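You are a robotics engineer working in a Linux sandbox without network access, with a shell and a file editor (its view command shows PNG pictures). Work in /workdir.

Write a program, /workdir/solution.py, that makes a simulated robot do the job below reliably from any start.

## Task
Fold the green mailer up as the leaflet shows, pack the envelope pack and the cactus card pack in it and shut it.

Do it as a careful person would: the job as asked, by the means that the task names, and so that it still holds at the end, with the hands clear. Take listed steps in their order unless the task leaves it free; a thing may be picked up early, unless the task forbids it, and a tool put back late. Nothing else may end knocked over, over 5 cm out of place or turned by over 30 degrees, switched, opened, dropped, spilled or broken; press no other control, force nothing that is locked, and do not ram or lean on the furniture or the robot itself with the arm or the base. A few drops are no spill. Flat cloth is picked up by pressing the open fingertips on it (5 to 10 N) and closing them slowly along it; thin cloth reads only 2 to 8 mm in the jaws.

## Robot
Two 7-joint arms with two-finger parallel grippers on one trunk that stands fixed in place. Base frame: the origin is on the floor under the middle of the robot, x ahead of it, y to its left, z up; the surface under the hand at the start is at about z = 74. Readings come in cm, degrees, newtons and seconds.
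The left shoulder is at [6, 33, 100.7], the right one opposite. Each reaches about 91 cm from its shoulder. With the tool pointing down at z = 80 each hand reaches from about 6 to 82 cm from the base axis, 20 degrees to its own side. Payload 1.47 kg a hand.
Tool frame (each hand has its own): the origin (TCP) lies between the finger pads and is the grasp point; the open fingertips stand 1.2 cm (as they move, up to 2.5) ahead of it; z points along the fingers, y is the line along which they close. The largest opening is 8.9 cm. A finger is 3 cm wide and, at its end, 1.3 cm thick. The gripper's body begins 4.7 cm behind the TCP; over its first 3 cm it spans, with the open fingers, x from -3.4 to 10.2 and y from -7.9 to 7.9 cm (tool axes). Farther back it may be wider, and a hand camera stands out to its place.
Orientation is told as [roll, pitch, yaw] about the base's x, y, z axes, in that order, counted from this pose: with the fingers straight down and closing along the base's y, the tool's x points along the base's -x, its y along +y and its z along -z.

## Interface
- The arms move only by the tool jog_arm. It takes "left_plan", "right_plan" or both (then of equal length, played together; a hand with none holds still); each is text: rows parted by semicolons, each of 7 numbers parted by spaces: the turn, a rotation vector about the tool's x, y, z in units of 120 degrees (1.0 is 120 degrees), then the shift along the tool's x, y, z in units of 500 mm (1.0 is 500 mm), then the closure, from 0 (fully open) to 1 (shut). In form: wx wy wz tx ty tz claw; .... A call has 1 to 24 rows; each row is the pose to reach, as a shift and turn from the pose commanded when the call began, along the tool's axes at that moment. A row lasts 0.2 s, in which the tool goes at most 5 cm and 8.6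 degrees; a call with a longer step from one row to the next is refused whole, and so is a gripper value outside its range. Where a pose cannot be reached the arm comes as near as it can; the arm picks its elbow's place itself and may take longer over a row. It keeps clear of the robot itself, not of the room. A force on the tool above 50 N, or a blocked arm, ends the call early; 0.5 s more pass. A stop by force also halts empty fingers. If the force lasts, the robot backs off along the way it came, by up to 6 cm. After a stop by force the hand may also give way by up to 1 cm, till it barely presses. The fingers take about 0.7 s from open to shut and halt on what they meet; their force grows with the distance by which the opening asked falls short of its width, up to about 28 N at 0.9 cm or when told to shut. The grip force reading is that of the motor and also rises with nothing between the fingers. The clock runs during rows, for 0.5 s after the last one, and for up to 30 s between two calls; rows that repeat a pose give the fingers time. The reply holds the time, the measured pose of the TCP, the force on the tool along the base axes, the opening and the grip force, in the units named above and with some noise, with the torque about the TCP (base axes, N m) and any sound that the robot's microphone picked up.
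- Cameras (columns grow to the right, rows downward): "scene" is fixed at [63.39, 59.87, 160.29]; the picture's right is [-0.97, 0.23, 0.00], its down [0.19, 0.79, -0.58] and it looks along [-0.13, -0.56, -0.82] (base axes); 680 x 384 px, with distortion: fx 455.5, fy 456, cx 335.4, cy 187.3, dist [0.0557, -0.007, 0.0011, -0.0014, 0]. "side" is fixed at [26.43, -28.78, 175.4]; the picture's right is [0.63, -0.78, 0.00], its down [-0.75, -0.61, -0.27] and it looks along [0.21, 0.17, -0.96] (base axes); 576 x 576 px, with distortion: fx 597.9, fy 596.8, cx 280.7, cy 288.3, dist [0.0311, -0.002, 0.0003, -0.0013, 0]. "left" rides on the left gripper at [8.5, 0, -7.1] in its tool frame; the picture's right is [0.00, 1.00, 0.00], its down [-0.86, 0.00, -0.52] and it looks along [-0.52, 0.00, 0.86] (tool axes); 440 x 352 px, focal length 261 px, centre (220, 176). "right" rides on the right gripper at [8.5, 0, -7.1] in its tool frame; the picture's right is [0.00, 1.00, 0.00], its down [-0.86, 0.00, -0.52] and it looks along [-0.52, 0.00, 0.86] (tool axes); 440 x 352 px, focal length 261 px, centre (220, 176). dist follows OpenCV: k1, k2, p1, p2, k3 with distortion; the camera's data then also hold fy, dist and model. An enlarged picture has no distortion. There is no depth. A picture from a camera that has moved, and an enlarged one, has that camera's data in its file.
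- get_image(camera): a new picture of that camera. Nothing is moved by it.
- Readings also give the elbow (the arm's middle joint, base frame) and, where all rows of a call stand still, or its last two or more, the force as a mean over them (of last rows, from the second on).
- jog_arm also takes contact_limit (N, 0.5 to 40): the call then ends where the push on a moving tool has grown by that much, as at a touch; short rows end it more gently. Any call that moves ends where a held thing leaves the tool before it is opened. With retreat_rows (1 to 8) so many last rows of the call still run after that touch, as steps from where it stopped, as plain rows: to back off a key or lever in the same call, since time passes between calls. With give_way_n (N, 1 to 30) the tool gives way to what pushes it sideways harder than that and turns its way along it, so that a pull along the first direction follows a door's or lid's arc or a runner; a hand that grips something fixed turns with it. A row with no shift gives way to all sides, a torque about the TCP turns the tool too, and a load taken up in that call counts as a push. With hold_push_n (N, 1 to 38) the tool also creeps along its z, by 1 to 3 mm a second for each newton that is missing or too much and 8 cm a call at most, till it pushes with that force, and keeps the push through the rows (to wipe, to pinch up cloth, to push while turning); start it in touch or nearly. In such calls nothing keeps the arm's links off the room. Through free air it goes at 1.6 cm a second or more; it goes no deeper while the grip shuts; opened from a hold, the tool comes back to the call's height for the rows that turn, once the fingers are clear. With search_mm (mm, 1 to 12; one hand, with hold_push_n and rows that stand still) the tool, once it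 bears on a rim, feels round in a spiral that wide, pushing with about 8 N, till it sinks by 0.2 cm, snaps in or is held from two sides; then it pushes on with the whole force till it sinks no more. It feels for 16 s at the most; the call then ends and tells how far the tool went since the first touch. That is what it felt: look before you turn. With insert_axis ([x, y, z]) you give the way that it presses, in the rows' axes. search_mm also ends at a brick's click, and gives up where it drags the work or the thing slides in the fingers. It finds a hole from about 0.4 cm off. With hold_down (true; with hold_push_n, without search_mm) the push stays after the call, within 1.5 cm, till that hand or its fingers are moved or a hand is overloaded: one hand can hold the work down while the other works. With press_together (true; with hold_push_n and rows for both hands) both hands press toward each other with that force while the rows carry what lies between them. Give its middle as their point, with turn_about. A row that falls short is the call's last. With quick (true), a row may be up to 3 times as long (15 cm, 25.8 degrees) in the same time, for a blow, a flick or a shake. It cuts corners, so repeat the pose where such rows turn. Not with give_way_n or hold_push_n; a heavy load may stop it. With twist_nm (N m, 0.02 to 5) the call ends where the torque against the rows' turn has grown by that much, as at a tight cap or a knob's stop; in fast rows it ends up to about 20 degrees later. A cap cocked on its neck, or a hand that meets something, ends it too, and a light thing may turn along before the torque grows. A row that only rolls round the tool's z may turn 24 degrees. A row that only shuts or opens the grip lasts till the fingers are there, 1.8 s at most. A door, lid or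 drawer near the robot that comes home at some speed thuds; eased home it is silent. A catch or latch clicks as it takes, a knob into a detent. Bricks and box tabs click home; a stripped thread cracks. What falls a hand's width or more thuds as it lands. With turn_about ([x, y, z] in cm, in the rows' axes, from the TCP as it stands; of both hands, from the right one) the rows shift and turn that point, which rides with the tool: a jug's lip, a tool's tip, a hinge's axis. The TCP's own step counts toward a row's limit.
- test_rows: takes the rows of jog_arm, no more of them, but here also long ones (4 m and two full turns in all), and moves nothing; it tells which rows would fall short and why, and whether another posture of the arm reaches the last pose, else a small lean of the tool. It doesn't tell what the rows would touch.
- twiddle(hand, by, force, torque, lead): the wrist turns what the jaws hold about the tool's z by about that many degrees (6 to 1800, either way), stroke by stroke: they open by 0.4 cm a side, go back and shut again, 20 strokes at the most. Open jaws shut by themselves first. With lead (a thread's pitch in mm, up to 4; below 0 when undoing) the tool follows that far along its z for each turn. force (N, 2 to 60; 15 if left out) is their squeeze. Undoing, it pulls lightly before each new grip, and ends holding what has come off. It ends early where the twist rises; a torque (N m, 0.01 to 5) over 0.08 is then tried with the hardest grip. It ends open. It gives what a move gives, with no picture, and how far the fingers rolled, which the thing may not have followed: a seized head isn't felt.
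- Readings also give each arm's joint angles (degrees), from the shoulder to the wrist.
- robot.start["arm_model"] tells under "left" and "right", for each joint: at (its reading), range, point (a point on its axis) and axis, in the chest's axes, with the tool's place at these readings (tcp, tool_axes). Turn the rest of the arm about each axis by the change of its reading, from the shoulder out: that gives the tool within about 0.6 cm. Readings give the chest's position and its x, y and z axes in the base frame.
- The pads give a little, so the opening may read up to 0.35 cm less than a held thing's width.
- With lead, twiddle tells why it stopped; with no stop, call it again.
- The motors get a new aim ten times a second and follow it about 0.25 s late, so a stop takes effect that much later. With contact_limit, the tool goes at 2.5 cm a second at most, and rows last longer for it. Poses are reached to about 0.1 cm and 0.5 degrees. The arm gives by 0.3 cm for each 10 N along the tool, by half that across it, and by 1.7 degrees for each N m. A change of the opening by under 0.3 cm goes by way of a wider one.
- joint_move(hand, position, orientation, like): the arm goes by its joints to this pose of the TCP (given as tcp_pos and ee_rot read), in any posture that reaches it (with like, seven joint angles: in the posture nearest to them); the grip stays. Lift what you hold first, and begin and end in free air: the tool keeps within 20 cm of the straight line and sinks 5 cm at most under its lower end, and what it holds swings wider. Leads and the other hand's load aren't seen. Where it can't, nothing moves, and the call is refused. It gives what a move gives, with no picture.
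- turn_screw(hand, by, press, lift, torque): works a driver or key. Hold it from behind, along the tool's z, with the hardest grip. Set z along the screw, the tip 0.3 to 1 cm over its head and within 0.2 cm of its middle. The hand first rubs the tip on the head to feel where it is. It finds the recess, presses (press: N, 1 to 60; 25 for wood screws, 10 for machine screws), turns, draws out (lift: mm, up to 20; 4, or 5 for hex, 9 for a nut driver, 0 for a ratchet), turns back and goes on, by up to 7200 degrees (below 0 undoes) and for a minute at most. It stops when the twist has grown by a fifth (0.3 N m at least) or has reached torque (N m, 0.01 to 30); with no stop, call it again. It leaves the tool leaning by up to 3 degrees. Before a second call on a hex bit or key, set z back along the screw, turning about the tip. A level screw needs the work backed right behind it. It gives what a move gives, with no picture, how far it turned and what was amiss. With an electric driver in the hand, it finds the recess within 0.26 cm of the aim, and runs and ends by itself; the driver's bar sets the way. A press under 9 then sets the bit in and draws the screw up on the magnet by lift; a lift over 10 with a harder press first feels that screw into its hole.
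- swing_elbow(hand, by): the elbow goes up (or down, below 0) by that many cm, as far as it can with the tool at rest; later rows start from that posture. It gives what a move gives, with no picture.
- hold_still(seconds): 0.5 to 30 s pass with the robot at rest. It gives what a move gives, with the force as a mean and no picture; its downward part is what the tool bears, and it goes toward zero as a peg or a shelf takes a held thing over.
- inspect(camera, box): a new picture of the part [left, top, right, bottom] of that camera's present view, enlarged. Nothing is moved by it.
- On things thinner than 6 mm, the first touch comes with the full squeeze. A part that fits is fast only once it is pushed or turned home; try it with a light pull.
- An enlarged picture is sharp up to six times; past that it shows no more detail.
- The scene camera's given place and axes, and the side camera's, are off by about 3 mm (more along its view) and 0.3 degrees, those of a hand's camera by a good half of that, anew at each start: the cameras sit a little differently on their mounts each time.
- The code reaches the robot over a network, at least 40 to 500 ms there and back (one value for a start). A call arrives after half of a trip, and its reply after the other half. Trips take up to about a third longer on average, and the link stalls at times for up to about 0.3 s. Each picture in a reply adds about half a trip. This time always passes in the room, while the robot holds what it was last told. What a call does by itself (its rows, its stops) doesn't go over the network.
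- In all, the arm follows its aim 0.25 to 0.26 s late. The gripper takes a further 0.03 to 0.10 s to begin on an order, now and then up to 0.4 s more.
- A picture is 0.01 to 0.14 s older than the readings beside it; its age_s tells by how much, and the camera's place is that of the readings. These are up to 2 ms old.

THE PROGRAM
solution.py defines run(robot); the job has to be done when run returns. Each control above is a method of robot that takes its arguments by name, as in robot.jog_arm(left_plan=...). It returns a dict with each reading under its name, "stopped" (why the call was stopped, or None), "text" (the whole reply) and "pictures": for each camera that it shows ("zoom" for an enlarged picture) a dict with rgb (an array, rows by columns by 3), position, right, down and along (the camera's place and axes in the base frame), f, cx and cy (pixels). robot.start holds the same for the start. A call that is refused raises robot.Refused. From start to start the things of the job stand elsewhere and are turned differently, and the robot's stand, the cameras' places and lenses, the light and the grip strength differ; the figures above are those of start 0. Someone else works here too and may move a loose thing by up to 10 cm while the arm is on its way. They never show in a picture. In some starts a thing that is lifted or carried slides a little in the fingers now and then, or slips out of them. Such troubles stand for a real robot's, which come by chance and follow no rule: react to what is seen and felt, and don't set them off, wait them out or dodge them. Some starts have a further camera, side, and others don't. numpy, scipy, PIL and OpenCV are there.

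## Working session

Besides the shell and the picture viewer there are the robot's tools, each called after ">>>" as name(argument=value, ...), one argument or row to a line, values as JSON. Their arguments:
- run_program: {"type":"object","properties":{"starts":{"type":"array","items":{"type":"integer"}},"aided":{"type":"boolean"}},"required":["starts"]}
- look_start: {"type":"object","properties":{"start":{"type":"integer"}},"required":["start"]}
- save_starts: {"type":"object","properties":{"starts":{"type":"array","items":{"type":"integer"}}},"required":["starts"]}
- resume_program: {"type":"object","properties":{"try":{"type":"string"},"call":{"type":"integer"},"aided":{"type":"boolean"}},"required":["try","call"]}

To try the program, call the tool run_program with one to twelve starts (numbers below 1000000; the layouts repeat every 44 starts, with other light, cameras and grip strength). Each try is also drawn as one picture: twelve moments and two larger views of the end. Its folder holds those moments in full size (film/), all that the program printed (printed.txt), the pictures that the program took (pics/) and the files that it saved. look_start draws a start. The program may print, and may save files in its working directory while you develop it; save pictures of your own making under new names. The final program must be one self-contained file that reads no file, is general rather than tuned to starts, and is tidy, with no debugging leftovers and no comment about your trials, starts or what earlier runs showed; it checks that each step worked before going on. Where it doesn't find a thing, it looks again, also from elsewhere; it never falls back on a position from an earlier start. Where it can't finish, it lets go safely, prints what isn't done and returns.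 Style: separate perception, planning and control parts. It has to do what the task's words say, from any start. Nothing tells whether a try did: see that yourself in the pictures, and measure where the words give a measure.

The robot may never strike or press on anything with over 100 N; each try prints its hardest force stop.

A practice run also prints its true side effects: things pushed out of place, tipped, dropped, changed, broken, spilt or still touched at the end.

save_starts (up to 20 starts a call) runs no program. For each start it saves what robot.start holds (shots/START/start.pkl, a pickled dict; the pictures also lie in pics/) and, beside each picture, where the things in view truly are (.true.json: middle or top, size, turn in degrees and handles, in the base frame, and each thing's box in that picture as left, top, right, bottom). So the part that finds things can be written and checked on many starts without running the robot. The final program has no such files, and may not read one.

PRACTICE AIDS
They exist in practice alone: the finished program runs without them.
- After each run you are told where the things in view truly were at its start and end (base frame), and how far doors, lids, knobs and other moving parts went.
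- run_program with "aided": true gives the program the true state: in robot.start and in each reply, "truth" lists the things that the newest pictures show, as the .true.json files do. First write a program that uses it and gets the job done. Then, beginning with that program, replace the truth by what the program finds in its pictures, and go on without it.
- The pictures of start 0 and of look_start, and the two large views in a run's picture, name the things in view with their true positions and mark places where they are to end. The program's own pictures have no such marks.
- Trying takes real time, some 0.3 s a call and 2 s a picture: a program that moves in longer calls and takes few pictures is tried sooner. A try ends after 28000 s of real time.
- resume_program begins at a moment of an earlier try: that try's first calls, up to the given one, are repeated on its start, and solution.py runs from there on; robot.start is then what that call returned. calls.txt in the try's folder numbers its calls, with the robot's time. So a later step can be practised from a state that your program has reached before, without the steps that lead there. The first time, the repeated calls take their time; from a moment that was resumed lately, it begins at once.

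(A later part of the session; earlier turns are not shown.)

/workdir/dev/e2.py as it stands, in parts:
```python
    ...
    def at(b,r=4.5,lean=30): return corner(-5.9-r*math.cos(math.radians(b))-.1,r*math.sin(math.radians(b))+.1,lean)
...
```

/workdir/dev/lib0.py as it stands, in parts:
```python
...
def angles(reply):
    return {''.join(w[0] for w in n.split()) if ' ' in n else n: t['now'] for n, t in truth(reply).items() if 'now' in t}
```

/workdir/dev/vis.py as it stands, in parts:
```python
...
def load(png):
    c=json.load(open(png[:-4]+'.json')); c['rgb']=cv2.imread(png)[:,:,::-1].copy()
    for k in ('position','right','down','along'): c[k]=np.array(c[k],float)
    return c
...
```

>>> run_program(
  starts=[10],
  aided=true,
)

```text
start 10: the program ran to its end; ended at 113 s after 41 calls; force stops 0; side effects: mailer is still touched; picture: runs/011_start10/film.png
truly, at the start (base frame, cm): green mailer middle [43.7, 13.9, 74.1], turned -79.0 degrees; envelope pack middle [49.0, -15.3, 74.8], turned -35.0 degrees; green mailer inside top [44.1, 14.0, 74.2], turned -79.0 degrees; cactus card pack middle [37.1, -19.8, 74.9], turned -63.0 degrees; mailer leaflet middle [73.9, -19.0, 87.3], turned -90.0 degrees; green mailer front wall middle [35.1, 12.1, 74.1], turned to 0.0 degrees (shut 90.0, open 0.0); green mailer right inner wall middle [47.4, -4.3, 74.1], turned to 0.0 degrees (shut 90.0, open 0.0); green mailer left front ear middle [32.9, 23.4, 74.1], turned to -0.0 degrees (shut 90.0, open 0.0); green mailer right front ear middle [37.5, 0.9, 74.1], turned to -0.0 degrees (shut 90.0, open 0.0); green mailer left outer wall middle [41.3, 25.7, 74.1], turned to -0.0 degrees (shut 90.0, open 0.0); green mailer right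 outer wall middle [46.1, 2.0, 74.1], turned to -0.0 degrees (shut 90.0, open 0.0); green mailer right wall top middle [46.8, -1.1, 74.1], turned to 0.0 degrees (shut 90.0, open 0.0); green mailer back wall middle [52.4, 15.6, 74.1], turned to -0.0 degrees (shut 90.0, open 0.0); green mailer left wall top middle [40.6, 28.9, 74.1], turned to 0.0 degrees (shut 90.0, open 0.0); green mailer left back ear middle [49.9, 26.8, 74.1], turned to 0.0 degrees (shut 90.0, open 0.0); green mailer left inner wall middle [40.0, 32.0, 74.1], turned to 0.0 degrees (shut 90.0, open 0.0)
truly, at the end (base frame, cm): green mailer middle [44.9, 14.6, 74.1], turned -82.0 degrees; envelope pack middle [49.0, -15.3, 74.8], turned -35.0 degrees; green mailer inside top [45.3, 14.6, 74.2], turned -82.0 degrees; cactus card pack middle [37.1, -19.8, 74.9], turned -63.0 degrees; green mailer front wall middle [39.4, 13.8, 77.0], turned to 96.2 degrees (shut 90.0, open 0.0); green mailer back wall middle [53.7, 15.8, 74.1], turned to 0.0 degrees (shut 90.0, open 0.0); green mailer left front ear middle [36.3, 24.3, 77.1], turned to -39.7 degrees (shut 90.0, open 0.0); green mailer right back ear middle [55.1, 4.4, 74.1], turned to 0.2 degrees (shut 90.0, open 0.0); green mailer right outer wall middle [46.6, 2.6, 74.1], turned to 0.0 degrees (shut 90.0, open 0.0); green mailer right wall top middle [47.0, -0.6, 74.1], turned to -0.0 degrees (shut 90.0, open 0.0); green mailer right front ear middle [39.3, 2.8, 77.1], turned to -39.7 degrees (shut 90.0, open 0.0); green mailer lid middle [62.3, 17.0, 74.1], turned to -0.0 degrees (shut 90.0, open 0.0); green mailer left outer wall middle [43.2, 26.5, 74.1], turned to 0.0 degrees (shut 90.0, open 0.0); green mailer left back ear middle [51.9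, 27.1, 74.1], turned to 0.0 degrees (shut 90.0, open 0.0); green mailer right lid wing middle [64.0, 6.6, 74.1], turned to 0.1 degrees (shut 90.0, open 0.0); green mailer right inner wall middle [47.5, -3.8, 74.1], turned to -0.0 degrees (shut 90.0, open 0.0)
truly, parts that move: green mailer front wall turns from 90 (shut) to 0 (open) degrees: 0 at the start, 0 to 0 on the way, 0 at the end; green mailer right inner wall turns from 90 (shut) to 0 (open) degrees: 0 at the start, 0 to 0 on the way, 0 at the end; green mailer left front ear turns from 90 (shut) to 0 (open) degrees: -0 at the start, -0 to -0 on the way, -0 at the end; green mailer right front ear turns from 90 (shut) to 0 (open) degrees: -0 at the start, -0 to -0 on the way, -0 at the end; green mailer left outer wall turns from 90 (shut) to 0 (open) degrees: -0 at the start, -0 to -0 on the way, -0 at the end; green mailer right outer wall turns from 90 (shut) to 0 (open) degrees: -0 at the start, -0 to -0 on the way, -0 at the end; green mailer right wall top turns from 90 (shut) to 0 (open) degrees: 0 at the start, 0 to 0 on the way, 0 at the end; green mailer back wall turns from 90 (shut) to 0 (open) degrees: -0 at the start, -0 to -0 on the way, -0 at the end
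. ] R[2.45 4.49 0.8 ] F[ 3.4  2.8 14.9] [44.4, 14.3, 74.1] -80.0 0 fw=5 
slide t=22.1 L[ -3.2  -12.84   0.18] F[-2.7 -9.8  1.7] R[2.43 3.98 0.66] F[ 3.1  4.4 14.8] [44.8, 14.5, 74.1] -82.0 0 fw=4 
arc t=25.5 L[ -2.78 -10.33   4.2 ] F[-1.  -3.8  2.2] R[2.44 3.99 0.66] F[ 3.3  4.4 15.9] [44.9, 14.5, 74.1] -82.0 0 fw=54 
off t=28.0 L[ -2.65 -13.91   4.14] F[ 0.1 -0.2  0. ] R[2.43 3.98 0.66] F[ 3.3  3.7 15.7] [44.9, 14.5, 74.1] -82.0 0 fw=24 
fold 135 t=33.5 L[-2.83 -3.77  2.76] F[ 0.5 -1.5  0.7] [44.9, 14.5, 74.1] -82.0 0 fw=137 
  back t=35.8 L[-2.88 -9.95  2.61] F[-0.3 -0.3  0.2] [44.9, 14.5, 74.1] -82.0 0 fw=71 
fold 135 t=38.2 L[-2.87 -3.57  2.75] F[-0.1 -2.   1.5] [44.9, 14.5, 74.1] -82.0 0 fw=138 lfe=-2 rfe=-2 
  back t=40.5 L[-2.92 -9.92  2.63] F[-0.3 -0.3 -0.2] [44.9, 14.5, 74.1] -82.0 0 fw=75 lfe=-1 rfe=-1 
fold 135 t=42.9 L[-2.86 -3.56  2.77] F[ 0.2 -1.7  0.5] [44.9, 14.5, 74.1] -82.0 0 fw=138 lfe=-2 rfe=-2 
held t=63.4 L[-2.88 -3.56  2.77] F[ 0.1 -1.3  1. ] [44.9, 14.5, 74.1] -82.0 0 fw=138 lfe=-2 rfe=-2 
  back t=65.8 L[ -2.73 -10.03   2.69] F[-0.   0.1 -0.2] [44.9, 14.5, 74.1] -82.0 0 fw=82 lfe=-1 rfe=-1 
fold 142 t=69.7 L[-2.78 -3.1   3.56] F[-1.3 -3.   2.7] [44.9, 14.5, 74.1] -82.0 0 fw=143 lfe=-10 rfe=-10 
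  back t=72.5 L[-2.6  -8.91  3.35] F[ 0.1  0.1 -0.1] [44.9, 14.5, 74.1] -82.0 0 fw=83 lfe=-1 rfe=-1 
fold 148 t=76.7 L[-2.69 -2.86  3.06] F[ 0.7 -5.3  5.1] [44.9, 14.5, 74.1] -82.0 0 fw=148 lfe=-22 rfe=-22 
  back t=79.5 L[-2.9  -9.02  3.55] F[-0.2 -0.  -0. ] [44.9, 14.5, 74.1] -82.0 0 fw=85 lfe=-7 rfe=-7 
fold 154 t=84.2 L[-2.73 -2.67  2.63] F[-1.3 -6.6  6.5] [44.9, 14.5, 74.1] -82.0 0 fw=153 lfe=-38 rfe=-38 
     [44.9, 14.5, 74.1] -82.0 0 fw=154 lfe=-39 rfe=-39
  back t=87.2 L[-2.74 -8.96  3.46] F[-0.1 -0.   0.1] [44.9, 14.5, 74.1] -82.0 0 fw=88 lfe=-17 rfe=-17 
fold 160 t=92.2 L[-2.79 -2.27  2.09] F[-0.1 -5.1  5.2] [44.9, 14.5, 74.1] -82.0 0 fw=160 lfe=-67 rfe=-67 
  back t=95.2 L[-2.77 -9.08  3.4 ] F[-0.3 -0.1  0.1] [44.9, 14.5, 74.1] -82.0 0 fw=91 lfe=-30 rfe=-30 
fold 167 t=100.5 L[-2.84 -2.23  1.7 ] F[-1.3 -8.  10.6] [44.9, 14.5, 74.1] -82.0 0 fw=164 lfe=-75 rfe=-75 
  back t=103.5 L[-2.87 -9.1   3.52] F[-0.   0.  -0.3] [44.9, 14.5, 74.1] -82.0 0 fw=94 lfe=-35 rfe=-35 
fold 174 t=109.4 L[-2.86 -2.14  1.48] F[ -4.8 -13.9  21. ] [44.9, 14.6, 74.1] -82.0 0 fw=166 lfe=-79 rfe=-79 
     [44.9, 14.6, 74.1] -82.0 0 fw=166 lfe=-79 rfe=-79
  back t=112.7 L[-2.87 -8.92  3.52] F[ 0.2  0.3 -0.1] [44.9, 14.6, 74.1] -82.0 0 fw=96 lfe=-40 rfe=-40
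```

```bash
cd /workdir; head -6 $(ls -d runs/* | tail -1)/printed.txt
```

```text
hold t=11.8 L[ -2.99 -15.     0.86] F[0.  0.1 0. ] R[2.42 4.3  0.73] F[ 3.9 -0.9 11.3] [43.7, 14.0, 74.1] -79.0 0  
slide t=15.3 L[ -3.16 -13.16   0.12] F[-1.5 -8.2  3.2] R[2.5  4.39 0.71] F[ 4.6  1.  14.6] [43.9, 14.1, 74.1] -79.0 0  
arc t=18.6 L[ -2.9  -10.6    4.08] F[-0.   0.4  0. ] R[2.45 4.49 0.8 ] F[ 3.4  2.8 14.9] [44.4, 14.3, 74.1] -80.0 0 fw=5 
slide t=22.1 L[ -3.2  -12.84   0.18] F[-2.7 -9.8  1.7] R[2.43 3.98 0.66] F[ 3.1  4.4 14.8] [44.8, 14.5, 74.1] -82.0 0 fw=4 
arc t=25.5 L[ -2.78 -10.33   4.2 ] F[-1.  -3.8  2.2] R[2.44 3.99 0.66] F[ 3.3  4.4 15.9] [44.9, 14.5, 74.1] -82.0 0 fw=54 
off t=28.0 L[ -2.65 -13.91   4.14] F[ 0.1 -0.2  0. ] R[2.43 3.98 0.66] F[ 3.3  3.7 15.7] [44.9, 14.5, 74.1] -82.0 0 fw=24 
```

```bash
cd /workdir
python3 - <<'E'
import json,glob,numpy as np
acc={}
for s in range(20):
    T={}
    for f in glob.glob(f'/workdir/shots/{s}/pics/*.true.json'):
        for t in json.load(open(f))['things']: T[t['name'].replace('green mailer ','')]=t
    c=np.array(T['green mailer']['centre'][:2]); y0=T['green mailer']['yaw']
    # refine yaw
    nom={'front wall':(0,-5.9),'back wall':(0,5.9),'left outer wall':(-9.1,0),'right outer wall':(9.1,0),'left wall top':(-15.1,0),'right wall top':(15.1,0),'left inner wall':(-15.6,0),'right inner wall':(15.6,0),'lid':(0,11.8)}
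    z=sum(complex(*(np.array(T[n]['pivot'][:2])-c))*complex(*p).conjugate() for n,p in nom.items() if n in T)
    R=np.conj(z/abs(z))
    for n,t in T.items():
        for k in ('pivot','centre'):
            if k in t and 'now' in t:
                q=complex(*(np.array(t[k][:2])-c))*R
                acc.setdefault((n.replace('left ','').replace('right ',''),k),[]).append((abs(q.real),q.imag,t[k][2]))
for k,v in sorted(acc.items()): print(k,len(v),np.mean(v,0).round(2),np.std(v,0).round(2))
E
```

```text
('back ear', 'centre') 29 [11.44  8.69 74.14] [0.04 0.04 0.09]
('back ear', 'pivot') 29 [ 8.85  8.9  74.15] [0.04 0.05 0.09]
('back wall', 'centre') 20 [3.000e-02 8.850e+00 7.416e+01] [0.02 0.04 0.06]
('back wall', 'pivot') 20 [4.000e-02 5.840e+00 7.416e+01] [0.02 0.05 0.06]
('front ear', 'centre') 38 [11.42 -8.69 74.15] [0.04 0.04 0.1 ]
('front ear', 'pivot') 38 [ 8.84 -8.9  74.14] [0.04 0.05 0.08]
('front wall', 'centre') 20 [ 4.000e-02 -8.820e+00  7.414e+01] [0.02 0.05 0.05]
('front wall', 'pivot') 20 [ 3.000e-02 -5.860e+00  7.415e+01] [0.02 0.04 0.05]
('inner wall', 'centre') 32 [ 1.851e+01 -1.000e-02  7.415e+01] [0.04 0.04 0.1 ]
('inner wall', 'pivot') 32 [15.56 -0.   74.15] [0.04 0.04 0.09]
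('lid', 'centre') 6 [4.000e-02 1.758e+01 7.415e+01] [0.02 0.05 0.08]
('lid', 'pivot') 6 [1.000e-02 1.185e+01 7.415e+01] [0.   0.05 0.05]
('lid wing', 'centre') 9 [10.51 17.77 74.18] [0.04 0.04 0.1 ]
('lid wing', 'pivot') 9 [ 8.26 17.5  74.18] [0.04 0.03 0.1 ]
('outer wall', 'centre') 39 [ 1.209e+01 -1.000e-02  7.415e+01] [0.03 0.04 0.08]
('outer wall', 'pivot') 39 [9.070e+00 1.000e-02 7.415e+01] [0.04 0.04 0.08]
('tuck flap', 'centre') 1 [4.000e-02 2.608e+01 7.410e+01] [0. 0. 0.]
('tuck flap', 'pivot') 1 [3.000e-02 2.337e+01 7.410e+01] [0. 0. 0.]
('wall top', 'centre') 34 [15.32  0.   74.15] [0.04 0.05 0.09]
('wall top', 'pivot') 34 [15.08 -0.   74.15] [0.04 0.04 0.09]
```

```bash
cd /workdir
cat > dev/geo.py <<'E'
import math

import cv2
import numpy as np
from scipy import ndimage, optimize
from scipy.spatial.transform import Rotation

# ---------------------------------------------------------------- geometry

X, Y, Z = np.eye(3)
TOOL_DOWN = np.diag([-1.0, 1.0, -1.0])
HANDS = ("left", "right")
FULL_OPENING = 8.9


def sin(deg):
    return math.sin(math.radians(deg))


def cos(deg):
    return math.cos(math.radians(deg))


def wrap(deg):
    return (deg + 180.0) % 360.0 - 180.0


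def rot(axis, deg):
    """Rotation matrix about a unit axis."""
    x, y, z = axis
    k = np.array([[0, -z, y], [z, 0, -x], [-y, x, 0]])
    return np.eye(3) + sin(deg) * k + (1 - cos(deg)) * k @ k


def turn_between(a, b):
    return math.degrees(math.acos(min(1.0, max(-1.0, (np.trace(a.T @ b) - 1) / 2))))


def tip_ahead(opening):
    """How far the fingertips stand ahead of the TCP; the fingers swing on links."""
    return -1.75 + math.sqrt(4.2 ** 2 - (opening / 2 - 1.45) ** 2) + 0.25 * max(0.0, 1 - opening / 4)


class Pose:
    """A pose of a hand: TCP, tool axes as columns, and the opening of the jaws."""

    def __init__(self, pos, axes, opening):
        self.pos, self.axes, self.opening = np.array(pos, float), axes, opening

    def moved(self, shift):
        return Pose(self.pos + shift, self.axes, self.opening)

    def opened(self, opening):
        return Pose(self.pos, self.axes, opening)

    def tip(self):
        return self.pos + tip_ahead(self.opening) * self.axes[:, 2]


class Frame:
    """A frame that stands on the table. For the mailer: u right, v to the lid, w up."""

    def __init__(self, x, y, z, yaw):
        self.origin, self.yaw, self.axes = np.array([x, y, z], float), yaw, rot(Z, yaw)

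    def world(self, points):
        return np.asarray(points, float) @ self.axes.T + self.origin

    def local(self, points):
        return (np.asarray(points, float) - self.origin) @ self.axes

    def pose(self, point, camera, lean=0.0, towards=0.0, opening=0.0, at=(0.0, 0.0)):
        """The pose that puts the spot `at` (tool x, y) of the fingertips on `point`.

        The hand's camera sticks out to the bearing `camera`; the hand then leans
        by `lean` degrees from the vertical to the bearing `towards`.
        """
        axes = self.axes @ rot((-sin(towards), cos(towards), 0), lean) @ rot(Z, camera + 180) @ TOOL_DOWN
        return Pose(self.world(point) - axes @ (at[0], at[1], tip_ahead(opening)), axes, opening)


# ---------------------------------------------------------------- the mailer

CARD = 0.15
WALL_V, WALL_H = 5.85, 6.0
EAR_U, SIDE_U, ROLL_U, INNER_U, FLAP_END = 8.85, 9.07, 15.08, 15.56, 21.5
LID_V, TUCK_V, TUCK_END, WING_U = 11.85, 23.35, 28.75, 8.26


def mailer_panels():
    """name: (parent, point on the hinge, hinge axis, outline in the flat blank)."""
    def both(half):
        return half + [(-u, v) for u, v in half[::-1]]

    panels = {
        "base": (None, None, None, both([(SIDE_U, -WALL_V), (SIDE_U, WALL_V)])),
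        "front": ("base", (0, -WALL_V), -X, both([(1.1, -LID_V), (EAR_U, -LID_V), (EAR_U, -WALL_V)])
                  + [(-0.8, -11.05), (0, -10.75), (0.8, -11.05)]),
        "back": ("base", (0, WALL_V), X, both([(EAR_U, WALL_V), (EAR_U, LID_V)])),
        "lid": ("back", (0, LID_V), X, both([(WING_U, LID_V), (WING_U, TUCK_V)])),
        "tuck": ("lid", (0, TUCK_V), X, both([(7.82, TUCK_V), (7.82, 26.7), (7.65, 27.5), (7.2, 28.15),
                                              (6.55, 28.6), (5.75, TUCK_END)])),
    }
    ear = [(EAR_U, 6.05), (13.9, 6.05), (14.35, 6.5), (14.35, 10.1), (11.9, 11.42), (EAR_U, 11.68)]
    wing = [(WING_U, 12.05), (9.1, 12.2), (9.9, 12.55), (10.9, 13.25), (11.9, 14.35), (12.75, 15.65),
            (13.48, 17.0), (13.48, 21.0), (WING_U, 22.85)]
    for side, s in (("left", -1), ("right", 1)):
        for name, parent, hinge, outline in (
                ("front ear", "front", EAR_U, [(u, -v) for u, v in ear]),
                ("back ear", "back", EAR_U, ear),
                ("outer", "base", SIDE_U, [(SIDE_U, -5.92), (ROLL_U, -5.92), (ROLL_U, 5.92), (SIDE_U, 5.92)]),
                ("top", side + " outer", ROLL_U, [(ROLL_U, -5.65), (INNER_U, -5.65), (INNER_U, 5.65), (ROLL_U, 5.65)]),
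                ("inner", side + " top", INNER_U, [(INNER_U, -5.65), (FLAP_END, -5.33), (FLAP_END, 5.33), (INNER_U, 5.65)]),
                ("wing", "lid", WING_U, wing)):
            panels[side + " " + name] = (parent, (s * hinge, 0), -s * Y, [(s * u, v) for u, v in outline])
    return panels


PANELS = mailer_panels()


def folded(angles):
    """name: (rotation, shift) of each panel in the mailer's frame, for these hinge angles."""
    placed = {}
    for name, (parent, point, axis, _) in PANELS.items():
        if parent is None:
            placed[name] = (np.eye(3), np.array([0, 0, CARD / 2]))
        else:
            turn, hinge = rot(axis, angles.get(name, 0.0)), np.array([point[0], point[1], 0.0])
            r, t = placed[parent]
            placed[name] = (r @ turn, t + r @ (hinge - turn @ hinge))
    return placed


def outlines(angles):
    """name: corners of each panel in the mailer's frame, for these hinge angles."""
    return {name: np.array(PANELS[name][3]) @ r[:, :2].T + t for name, (r, t) in folded(angles).items()}
E
python3 - <<'E'
import sys; sys.path.insert(0,'/workdir/dev')
from geo import *
for o in (0,1,2,3,4.4,5.5,6.5,8,8.9): print(o,round(tip_ahead(o),2))
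E
cat > dev/clear.py <<'E'
from geo import *
from scipy.spatial import cKDTree
from matplotlib.path import Path as MPath
E
python3 -c "import matplotlib" ; python3 -c "import numba"; python3 -c "import scipy,cv2,numpy;print(scipy.__version__,cv2.__version__,numpy.__version__)"
```

```text
0 2.44
1 2.53
2 2.55
3 2.51
4.4 2.38
5.5 2.24
6.5 2.04
8 1.59
8.9 1.19
1.16.1 4.12.0 2.3.5Traceback (most recent call last):
  File "<string>", line 1, in <module>
    import matplotlib
ModuleNotFoundError: No module named 'matplotlib'
Traceback (most recent call last):
  File "<string>", line 1, in <module>
    import numba
ModuleNotFoundError: No module named 'numba'
```

```bash
cd /workdir; ls; ls dev runs; cat dev/geo.py
```

```text
dev
pics
runs
sheet.py
shots
solution.py
start0
v
dev:
clear.py
e1.py
e2.py
e3.py
geo.py
lib0.py
lib1.py
vis.py

runs:
002_start0
003_start6
004_start0
005_start10
006_start10
007_start10
008_start10
009_start10
010_start10
011_start10
import math

import cv2
import numpy as np
from scipy import ndimage, optimize
from scipy.spatial.transform import Rotation

# ---------------------------------------------------------------- geometry

X, Y, Z = np.eye(3)
TOOL_DOWN = np.diag([-1.0, 1.0, -1.0])
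HANDS = ("left", "right")
FULL_OPENING = 8.9


def sin(deg):
    return math.sin(math.radians(deg))


def cos(deg):
    return math.cos(math.radians(deg))


def wrap(deg):
    return (deg + 180.0) % 360.0 - 180.0


def rot(axis, deg):
    """Rotation matrix about a unit axis."""
    x, y, z = axis
    k = np.array([[0, -z, y], [z, 0, -x], [-y, x, 0]])
    return np.eye(3) + sin(deg) * k + (1 - cos(deg)) * k @ k


def turn_between(a, b):
    return math.degrees(math.acos(min(1.0, max(-1.0, (np.trace(a.T @ b) - 1) / 2))))


def tip_ahead(opening):
    """How far the fingertips stand ahead of the TCP; the fingers swing on links."""
    return -1.75 + math.sqrt(4.2 ** 2 - (opening / 2 - 1.45) ** 2) + 0.25 * max(0.0, 1 - opening / 4)


class Pose:
    """A pose of a hand: TCP, tool axes as columns, and the opening of the jaws."""

    def __init__(self, pos, axes, opening):
        self.pos, self.axes, self.opening = np.array(pos, float), axes, opening

    def moved(self, shift):
        return Pose(self.pos + shift, self.axes, self.opening)

    def opened(self, opening):
        return Pose(self.pos, self.axes, opening)

    def tip(self):
        return self.pos + tip_ahead(self.opening) * self.axes[:, 2]


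class Frame:
    """A frame that stands on the table. For the mailer: u right, v to the lid, w up."""

    def __init__(self, x, y, z, yaw):
        self.origin, self.yaw, self.axes = np.array([x, y, z], float), yaw, rot(Z, yaw)

    def world(self, points):
        return np.asarray(points, float) @ self.axes.T + self.origin

    def local(self, points):
        return (np.asarray(points, float) - self.origin) @ self.axes

    def pose(self, point, camera, lean=0.0, towards=0.0, opening=0.0, at=(0.0, 0.0)):
        """The pose that puts the spot `at` (tool x, y) of the fingertips on `point`.

        The hand's camera sticks out to the bearing `camera`; the hand then leans
        by `lean` degrees from the vertical to the bearing `towards`.
        """
        axes = self.axes @ rot((-sin(towards), cos(towards), 0), lean) @ rot(Z, camera + 180) @ TOOL_DOWN
        return Pose(self.world(point) - axes @ (at[0], at[1], tip_ahead(opening)), axes, opening)


# ---------------------------------------------------------------- the mailer

CARD = 0.15
WALL_V, WALL_H = 5.85, 6.0
EAR_U, SIDE_U, ROLL_U, INNER_U, FLAP_END = 8.85, 9.07, 15.08, 15.56, 21.5
LID_V, TUCK_V, TUCK_END, WING_U = 11.85, 23.35, 28.75, 8.26


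def mailer_panels():
    """name: (parent, point on the hinge, hinge axis, outline in the flat blank)."""
    def both(half):
        return half + [(-u, v) for u, v in half[::-1]]

    panels = {
        "base": (None, None, None, both([(SIDE_U, -WALL_V), (SIDE_U, WALL_V)])),
        "front": ("base", (0, -WALL_V), -X, both([(1.1, -LID_V), (EAR_U, -LID_V), (EAR_U, -WALL_V)])
                  + [(-0.8, -11.05), (0, -10.75), (0.8, -11.05)]),
        "back": ("base", (0, WALL_V), X, both([(EAR_U, WALL_V), (EAR_U, LID_V)])),
        "lid": ("back", (0, LID_V), X, both([(WING_U, LID_V), (WING_U, TUCK_V)])),
        "tuck": ("lid", (0, TUCK_V), X, both([(7.82, TUCK_V), (7.82, 26.7), (7.65, 27.5), (7.2, 28.15),
                                              (6.55, 28.6), (5.75, TUCK_END)])),
    }
    ear = [(EAR_U, 6.05), (13.9, 6.05), (14.35, 6.5), (14.35, 10.1), (11.9, 11.42), (EAR_U, 11.68)]
    wing = [(WING_U, 12.05), (9.1, 12.2), (9.9, 12.55), (10.9, 13.25), (11.9, 14.35), (12.75, 15.65),
            (13.48, 17.0), (13.48, 21.0), (WING_U, 22.85)]
    for side, s in (("left", -1), ("right", 1)):
        for name, parent, hinge, outline in (
                ("front ear", "front", EAR_U, [(u, -v) for u, v in ear]),
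                ("back ear", "back", EAR_U, ear),
                ("outer", "base", SIDE_U, [(SIDE_U, -5.92), (ROLL_U, -5.92), (ROLL_U, 5.92), (SIDE_U, 5.92)]),
                ("top", side + " outer", ROLL_U, [(ROLL_U, -5.65), (INNER_U, -5.65), (INNER_U, 5.65), (ROLL_U, 5.65)]),
                ("inner", side + " top", INNER_U, [(INNER_U, -5.65), (FLAP_END, -5.33), (FLAP_END, 5.33), (INNER_U, 5.65)]),
                ("wing", "lid", WING_U, wing)):
            panels[side + " " + name] = (parent, (s * hinge, 0), -s * Y, [(s * u, v) for u, v in outline])
    return panels


PANELS = mailer_panels()


def folded(angles):
    """name: (rotation, shift) of each panel in the mailer's frame, for these hinge angles."""
    placed = {}
    for name, (parent, point, axis, _) in PANELS.items():
        if parent is None:
            placed[name] = (np.eye(3), np.array([0, 0, CARD / 2]))
        else:
            turn, hinge = rot(axis, angles.get(name, 0.0)), np.array([point[0], point[1], 0.0])
            r, t = placed[parent]
            placed[name] = (r @ turn, t + r @ (hinge - turn @ hinge))
    return placed


def outlines(angles):
    """name: corners of each panel in the mailer's frame, for these hinge angles."""
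    return {name: np.array(PANELS[name][3]) @ r[:, :2].T + t for name, (r, t) in folded(angles).items()}
```

```bash
cd /workdir; cat dev/lib0.py; cat dev/lib1.py; cat dev/vis.py; cat dev/e3.py
```

```text
import math, time, json
import numpy as np, cv2
from scipy.spatial.transform import Rotation as Rot, Slerp
np.set_printoptions(precision=2, suppress=True, linewidth=200)
R0 = np.diag([-1.0, 1.0, -1.0])
def rot(axis, deg):
    a = np.asarray(axis, float)
    return Rot.from_rotvec(a / np.linalg.norm(a) * math.radians(deg)).as_matrix()
X, Y, Z = np.eye(3)
def from_rpy(rpy): return Rot.from_euler('xyz', rpy, degrees=True).as_matrix() @ R0
def to_rpy(R): return Rot.from_matrix(R @ R0).as_euler('xyz', degrees=True)
def down(yaw): return rot(Z, yaw) @ R0
def angle_between(A, B): return math.degrees(Rot.from_matrix(A.T @ B).magnitude())
SIDES = ('left', 'right')
class Arms:
    def __init__(self, robot):
        self.robot = robot
        self.last = robot.start
        self.pos, self.R, self.claw = {}, {}, {}
        for h in SIDES:
            self.sync(h)
            self.claw[h] = float(np.clip(1 - self.last[h + '_grip_width'] / 8.86, 0, 1))
            if self.claw[h] < .02: self.claw[h] = 0.
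            if self.claw[h] > .95: self.claw[h] = 1.
    def measured(self, h):
        return np.array(self.last[h + '_tcp_pos'], float), from_rpy(self.last[h + '_ee_rot'])
    def force(self, h): return np.array(self.last[h + '_ft_force'], float)
    def sync(self, h): self.pos[h], self.R[h] = self.measured(h)
    def rows(self, paths, step=4.0, turn=8.0):
        """paths: hand -> list of (pos,R,claw) of equal length; returns dense rows."""
        hands = list(paths)
        cur = {h: (self.pos[h], self.R[h], self.claw[h]) for h in hands}
        out = {h: [] for h in hands}
        for k in range(len(paths[hands[0]])):
            tgt = {}
            for h in hands:
                w = tuple(paths[h][k]) + (None,) * 3
                tgt[h] = tuple(cur[h][i] if w[i] is None else (np.asarray(w[i], float) if i < 2 else w[i]) for i in range(3))
            n = max(max(math.ceil(np.linalg.norm(tgt[h][0] - cur[h][0]) / step - 1e-6), math.ceil(angle_between(cur[h][1], tgt[h][1]) / turn - 1e-6), 1) for h in hands)
            for h in hands:
                rv = Rot.from_matrix(cur[h][1].T @ tgt[h][1]).as_rotvec()
                for i in range(1, n + 1):
                    s = i / n
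                    out[h].append((cur[h][0] + s * (tgt[h][0] - cur[h][0]), cur[h][1] @ Rot.from_rotvec(rv * s).as_matrix(), cur[h][2] + s * (tgt[h][2] - cur[h][2])))
                cur[h] = tgt[h]
        return out
    def text(self, h, rows):
        t = []
        for p, R, c in rows:
            w = Rot.from_matrix(self.R[h].T @ R).as_rotvec(degrees=True) / 120
            s = self.R[h].T @ (p - self.pos[h]) / 50
            t.append(' '.join('%.5f' % v for v in (*w, *s, min(1, max(0, c)))))
        return '; '.join(t)
    def go(self, step=4.0, turn=8.0, left=None, right=None, **opt):
        paths = {h: p for h, p in (('left', left), ('right', right)) if p is not None}
        rows = self.rows(paths, step, turn)
        hands = list(rows)
        n = len(rows[hands[0]]); i = 0
        while i < n:
            j = i + 1
            while j < n and j - i < 24 and all(np.abs(self.R[h].T @ (rows[h][j][0] - self.pos[h])).max() < 49 and angle_between(self.R[h], rows[h][j][1]) < 118 for h in hands): j += 1
            self.last = self.robot.jog_arm(**{h + '_plan': self.text(h, rows[h][i:j]) for h in hands}, **opt)
            for h in hands:
                self.pos[h], self.R[h], self.claw[h] = rows[h][j - 1]
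            if self.last['stopped']:
                for h in hands: self.sync(h)
                return self.last['stopped']
            for h in hands:
                p, R = self.measured(h)
                if np.linalg.norm(p - self.pos[h]) > 1.0 or angle_between(R, self.R[h]) > 4:
                    print('OFF', h, p - self.pos[h], angle_between(R, self.R[h]), self.note())
                    self.sync(h)
            i = j
        return None
    def note(self):
        return ' | '.join(l for l in self.last['text'].split('\n') if not l.startswith(('t:', 'left_', 'right_', 'chest')))
    def show(self, tag='', hands=SIDES):
        s = '%s t=%.1f' % (tag, self.last['t'])
        for h in hands:
            p, R = self.measured(h)
            s += ' %s p%s d%s F%s w%.2f' % (h[0].upper(), p, p - self.pos[h], self.force(h), self.last[h + '_grip_width'])
        print(s, self.note())
def truth(reply):
    return {t['name'].replace('green mailer ', ''): t for t in reply.get('truth', [])}
def angles(reply):
    return {''.join(w[0] for w in n.split()) if ' ' in n else n: t['now'] for n, t in truth(reply).items() if 'now' in t}
TIP=2.35
class Frame:
    def __init__(s,o,yaw): s.o=np.array(o,float); s.yaw=yaw; s.R=rot(Z,yaw)
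    def p(s,u,v=None,w=None):
        a=np.array(u if v is None else (u,v,w),float); return s.o+s.R@a
    def inv(s,p): return s.R.T@(np.asarray(p)-s.o)
    def tool(s,tip,cam,lean=0,lean_dir=None,claw=1,ahead=TIP):
        """cam: box-frame azimuth of the tool's x; the hand leans by lean toward azimuth lean_dir"""
        R=down(cam+180)
        if lean:
            d=cam if lean_dir is None else lean_dir
            R=rot(rot(Z,d+90)@X,lean)@R
        R=s.R@R
        return (s.p(tip)-ahead*R[:,2],R,claw)
def true_frame(r):
    T=truth(r); m=T['green mailer']
    yaw=m['yaw']
    if 'front wall' in T and 'back wall' in T:
        d=np.array(T['back wall']['pivot'])-np.array(T['front wall']['pivot'])
    return Frame([m['centre'][0],m['centre'][1],74.0],yaw)
def peek(A,tag='',cam='side'):
    r=A.robot.get_image(camera=cam); T=truth(r); m=T.get('green mailer',{})
    print('   ',tag,m.get('centre'),m.get('yaw'),m.get('tilt'),' '.join('%s=%.0f'%kv for kv in angles(r).items() if abs(kv[1])>.9))
    return r
def brief(A,B,tag,hands=SIDES):
    s='%s t=%.1f'%(tag,A.last['t'])
    for h in hands:
        p,R=A.measured(h); F=np.array(A.last.get(h+'_mean force',A.force(h)))
        s+=' %s tip%s d%s F%s'%(h[0].upper(),B.inv(p+TIP*R[:,2]),B.R.T@(p-A.pos[h]),B.R.T@F)
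    print(s,' | '.join(x for x in A.note().split(' | ') if 'joints allow' not in x))
def state(A):
    T=truth(A.last); m=T.get('green mailer',{})
    return '%s %s %s '%(m.get('centre'),m.get('yaw'),m.get('tilt'))+' '.join('%s=%.0f'%kv for kv in angles(A.last).items() if abs(kv[1])>.9)
def brief(A,B,tag,hands=SIDES):
    s='%s t=%.1f'%(tag,A.last['t'])
    for h in hands:
        p,R=A.measured(h); F=np.array(A.last.get(h+'_mean force',A.force(h)))
        s+=' %s%s F%s'%(h[0].upper(),B.inv(p+TIP*R[:,2]),(B.R.T@F).round(1))
    print(s,state(A),' | '.join(x[:110] for x in A.note().split(' | ') if 'joints allow' not in x))
import json, numpy as np, cv2
def load(png):
    c=json.load(open(png[:-4]+'.json')); c['rgb']=cv2.imread(png)[:,:,::-1].copy()
    for k in ('position','right','down','along'): c[k]=np.array(c[k],float)
    return c
def project(c,P):
    d=np.asarray(P,float)-c['position']
    z=d@c['along']; x=d@c['right']/z; y=d@c['down']/z
    if 'dist' in c:
        k1,k2,p1,p2,k3=c['dist']; r=x*x+y*y; s=1+k1*r+k2*r*r+k3*r**3
        x,y=x*s+2*p1*x*y+p2*(r+2*x*x), y*s+p1*(r+2*y*y)+2*p2*x*y
    return np.stack([c['f']*x+c['cx'],c.get('fy',c['f'])*y+c['cy']],-1)
def ortho(c,o,ex,ey,xr,yr,s):
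    xs=np.arange(xr[0],xr[1],1/s); ys=np.arange(yr[1],yr[0],-1/s)
    P=np.asarray(o)+xs[None,:,None]*np.asarray(ex)+ys[:,None,None]*np.asarray(ey)
    uv=project(c,P).astype(np.float32)-0.5
    return cv2.remap(c['rgb'],uv[...,0],uv[...,1],cv2.INTER_CUBIC)
def grid(im,xr,yr,s,step=1,lab=2):
    im=im.copy(); o=im.copy()
    for x in np.arange(np.ceil(xr[0]),xr[1],step):
        cv2.line(o,(int(round((x-xr[0])*s)),0),(int(round((x-xr[0])*s)),im.shape[0]),(255,255,0),1)
    for y in np.arange(np.ceil(yr[0]),yr[1],step):
        cv2.line(o,(0,int(round((yr[1]-y)*s))),(im.shape[1],int(round((yr[1]-y)*s))),(255,255,0),1)
    im=cv2.addWeighted(im,.8,o,.2,0)
    for x in np.arange(np.ceil(xr[0]),xr[1],step):
        if x%lab==0: cv2.putText(im,'%d'%x,(int((x-xr[0])*s)-6,12),0,.4,(255,255,255))
    for y in np.arange(np.ceil(yr[0]),yr[1],step):
        if y%lab==0: cv2.putText(im,'%d'%y,(0,int((yr[1]-y)*s)+4),0,.4,(255,255,255))
    return im
def gam(im,g=.6): return (255*(im/255.)**g).astype(np.uint8)
def save(f,im): cv2.imwrite(f,im[:,:,::-1])
def run(robot):
    A=Arms(robot); t0=time.time()
    h='left'; P=np.array([40,15,85.]); R=down(0)
    def go(tag,d,n=1,**k):
        A.go(left=[(P+np.array(d),R,1)]*n,**k); p,Rm=A.measured(h)
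        print(tag,d,'err',p-A.pos[h],Rot.from_matrix(Rm@R.T).as_rotvec(degrees=True),A.last['left_joint angles'],'%.1f %.1f'%(A.last['t'],time.time()-t0))
    go('first',[0,0,0]); go('same',[0,0,0],3); go('same',[0,0,0],8)
    for i in range(1,7): go('step',[round(.05*i,2),0,0])
    for i in range(1,5): go('step',[.3,0,round(-.1*i,2)])
    for i in range(3):
        go('far',[3,0,0]); go('home',[0,0,0])
    for i in range(2):
        go('far',[0,0,3]); go('home',[0,0,0])
    for i in range(2):
        go('far',[0,0,3],step=.2); go('home',[0,0,0],step=.2)
    for i in range(2):
        go('far',[0,0,3],5); go('home',[0,0,0],5)
    robot.get_image(camera='left'); print(time.time()-t0)
    robot.inspect(camera='left',box=[0,0,220,176]); print(time.time()-t0)
```

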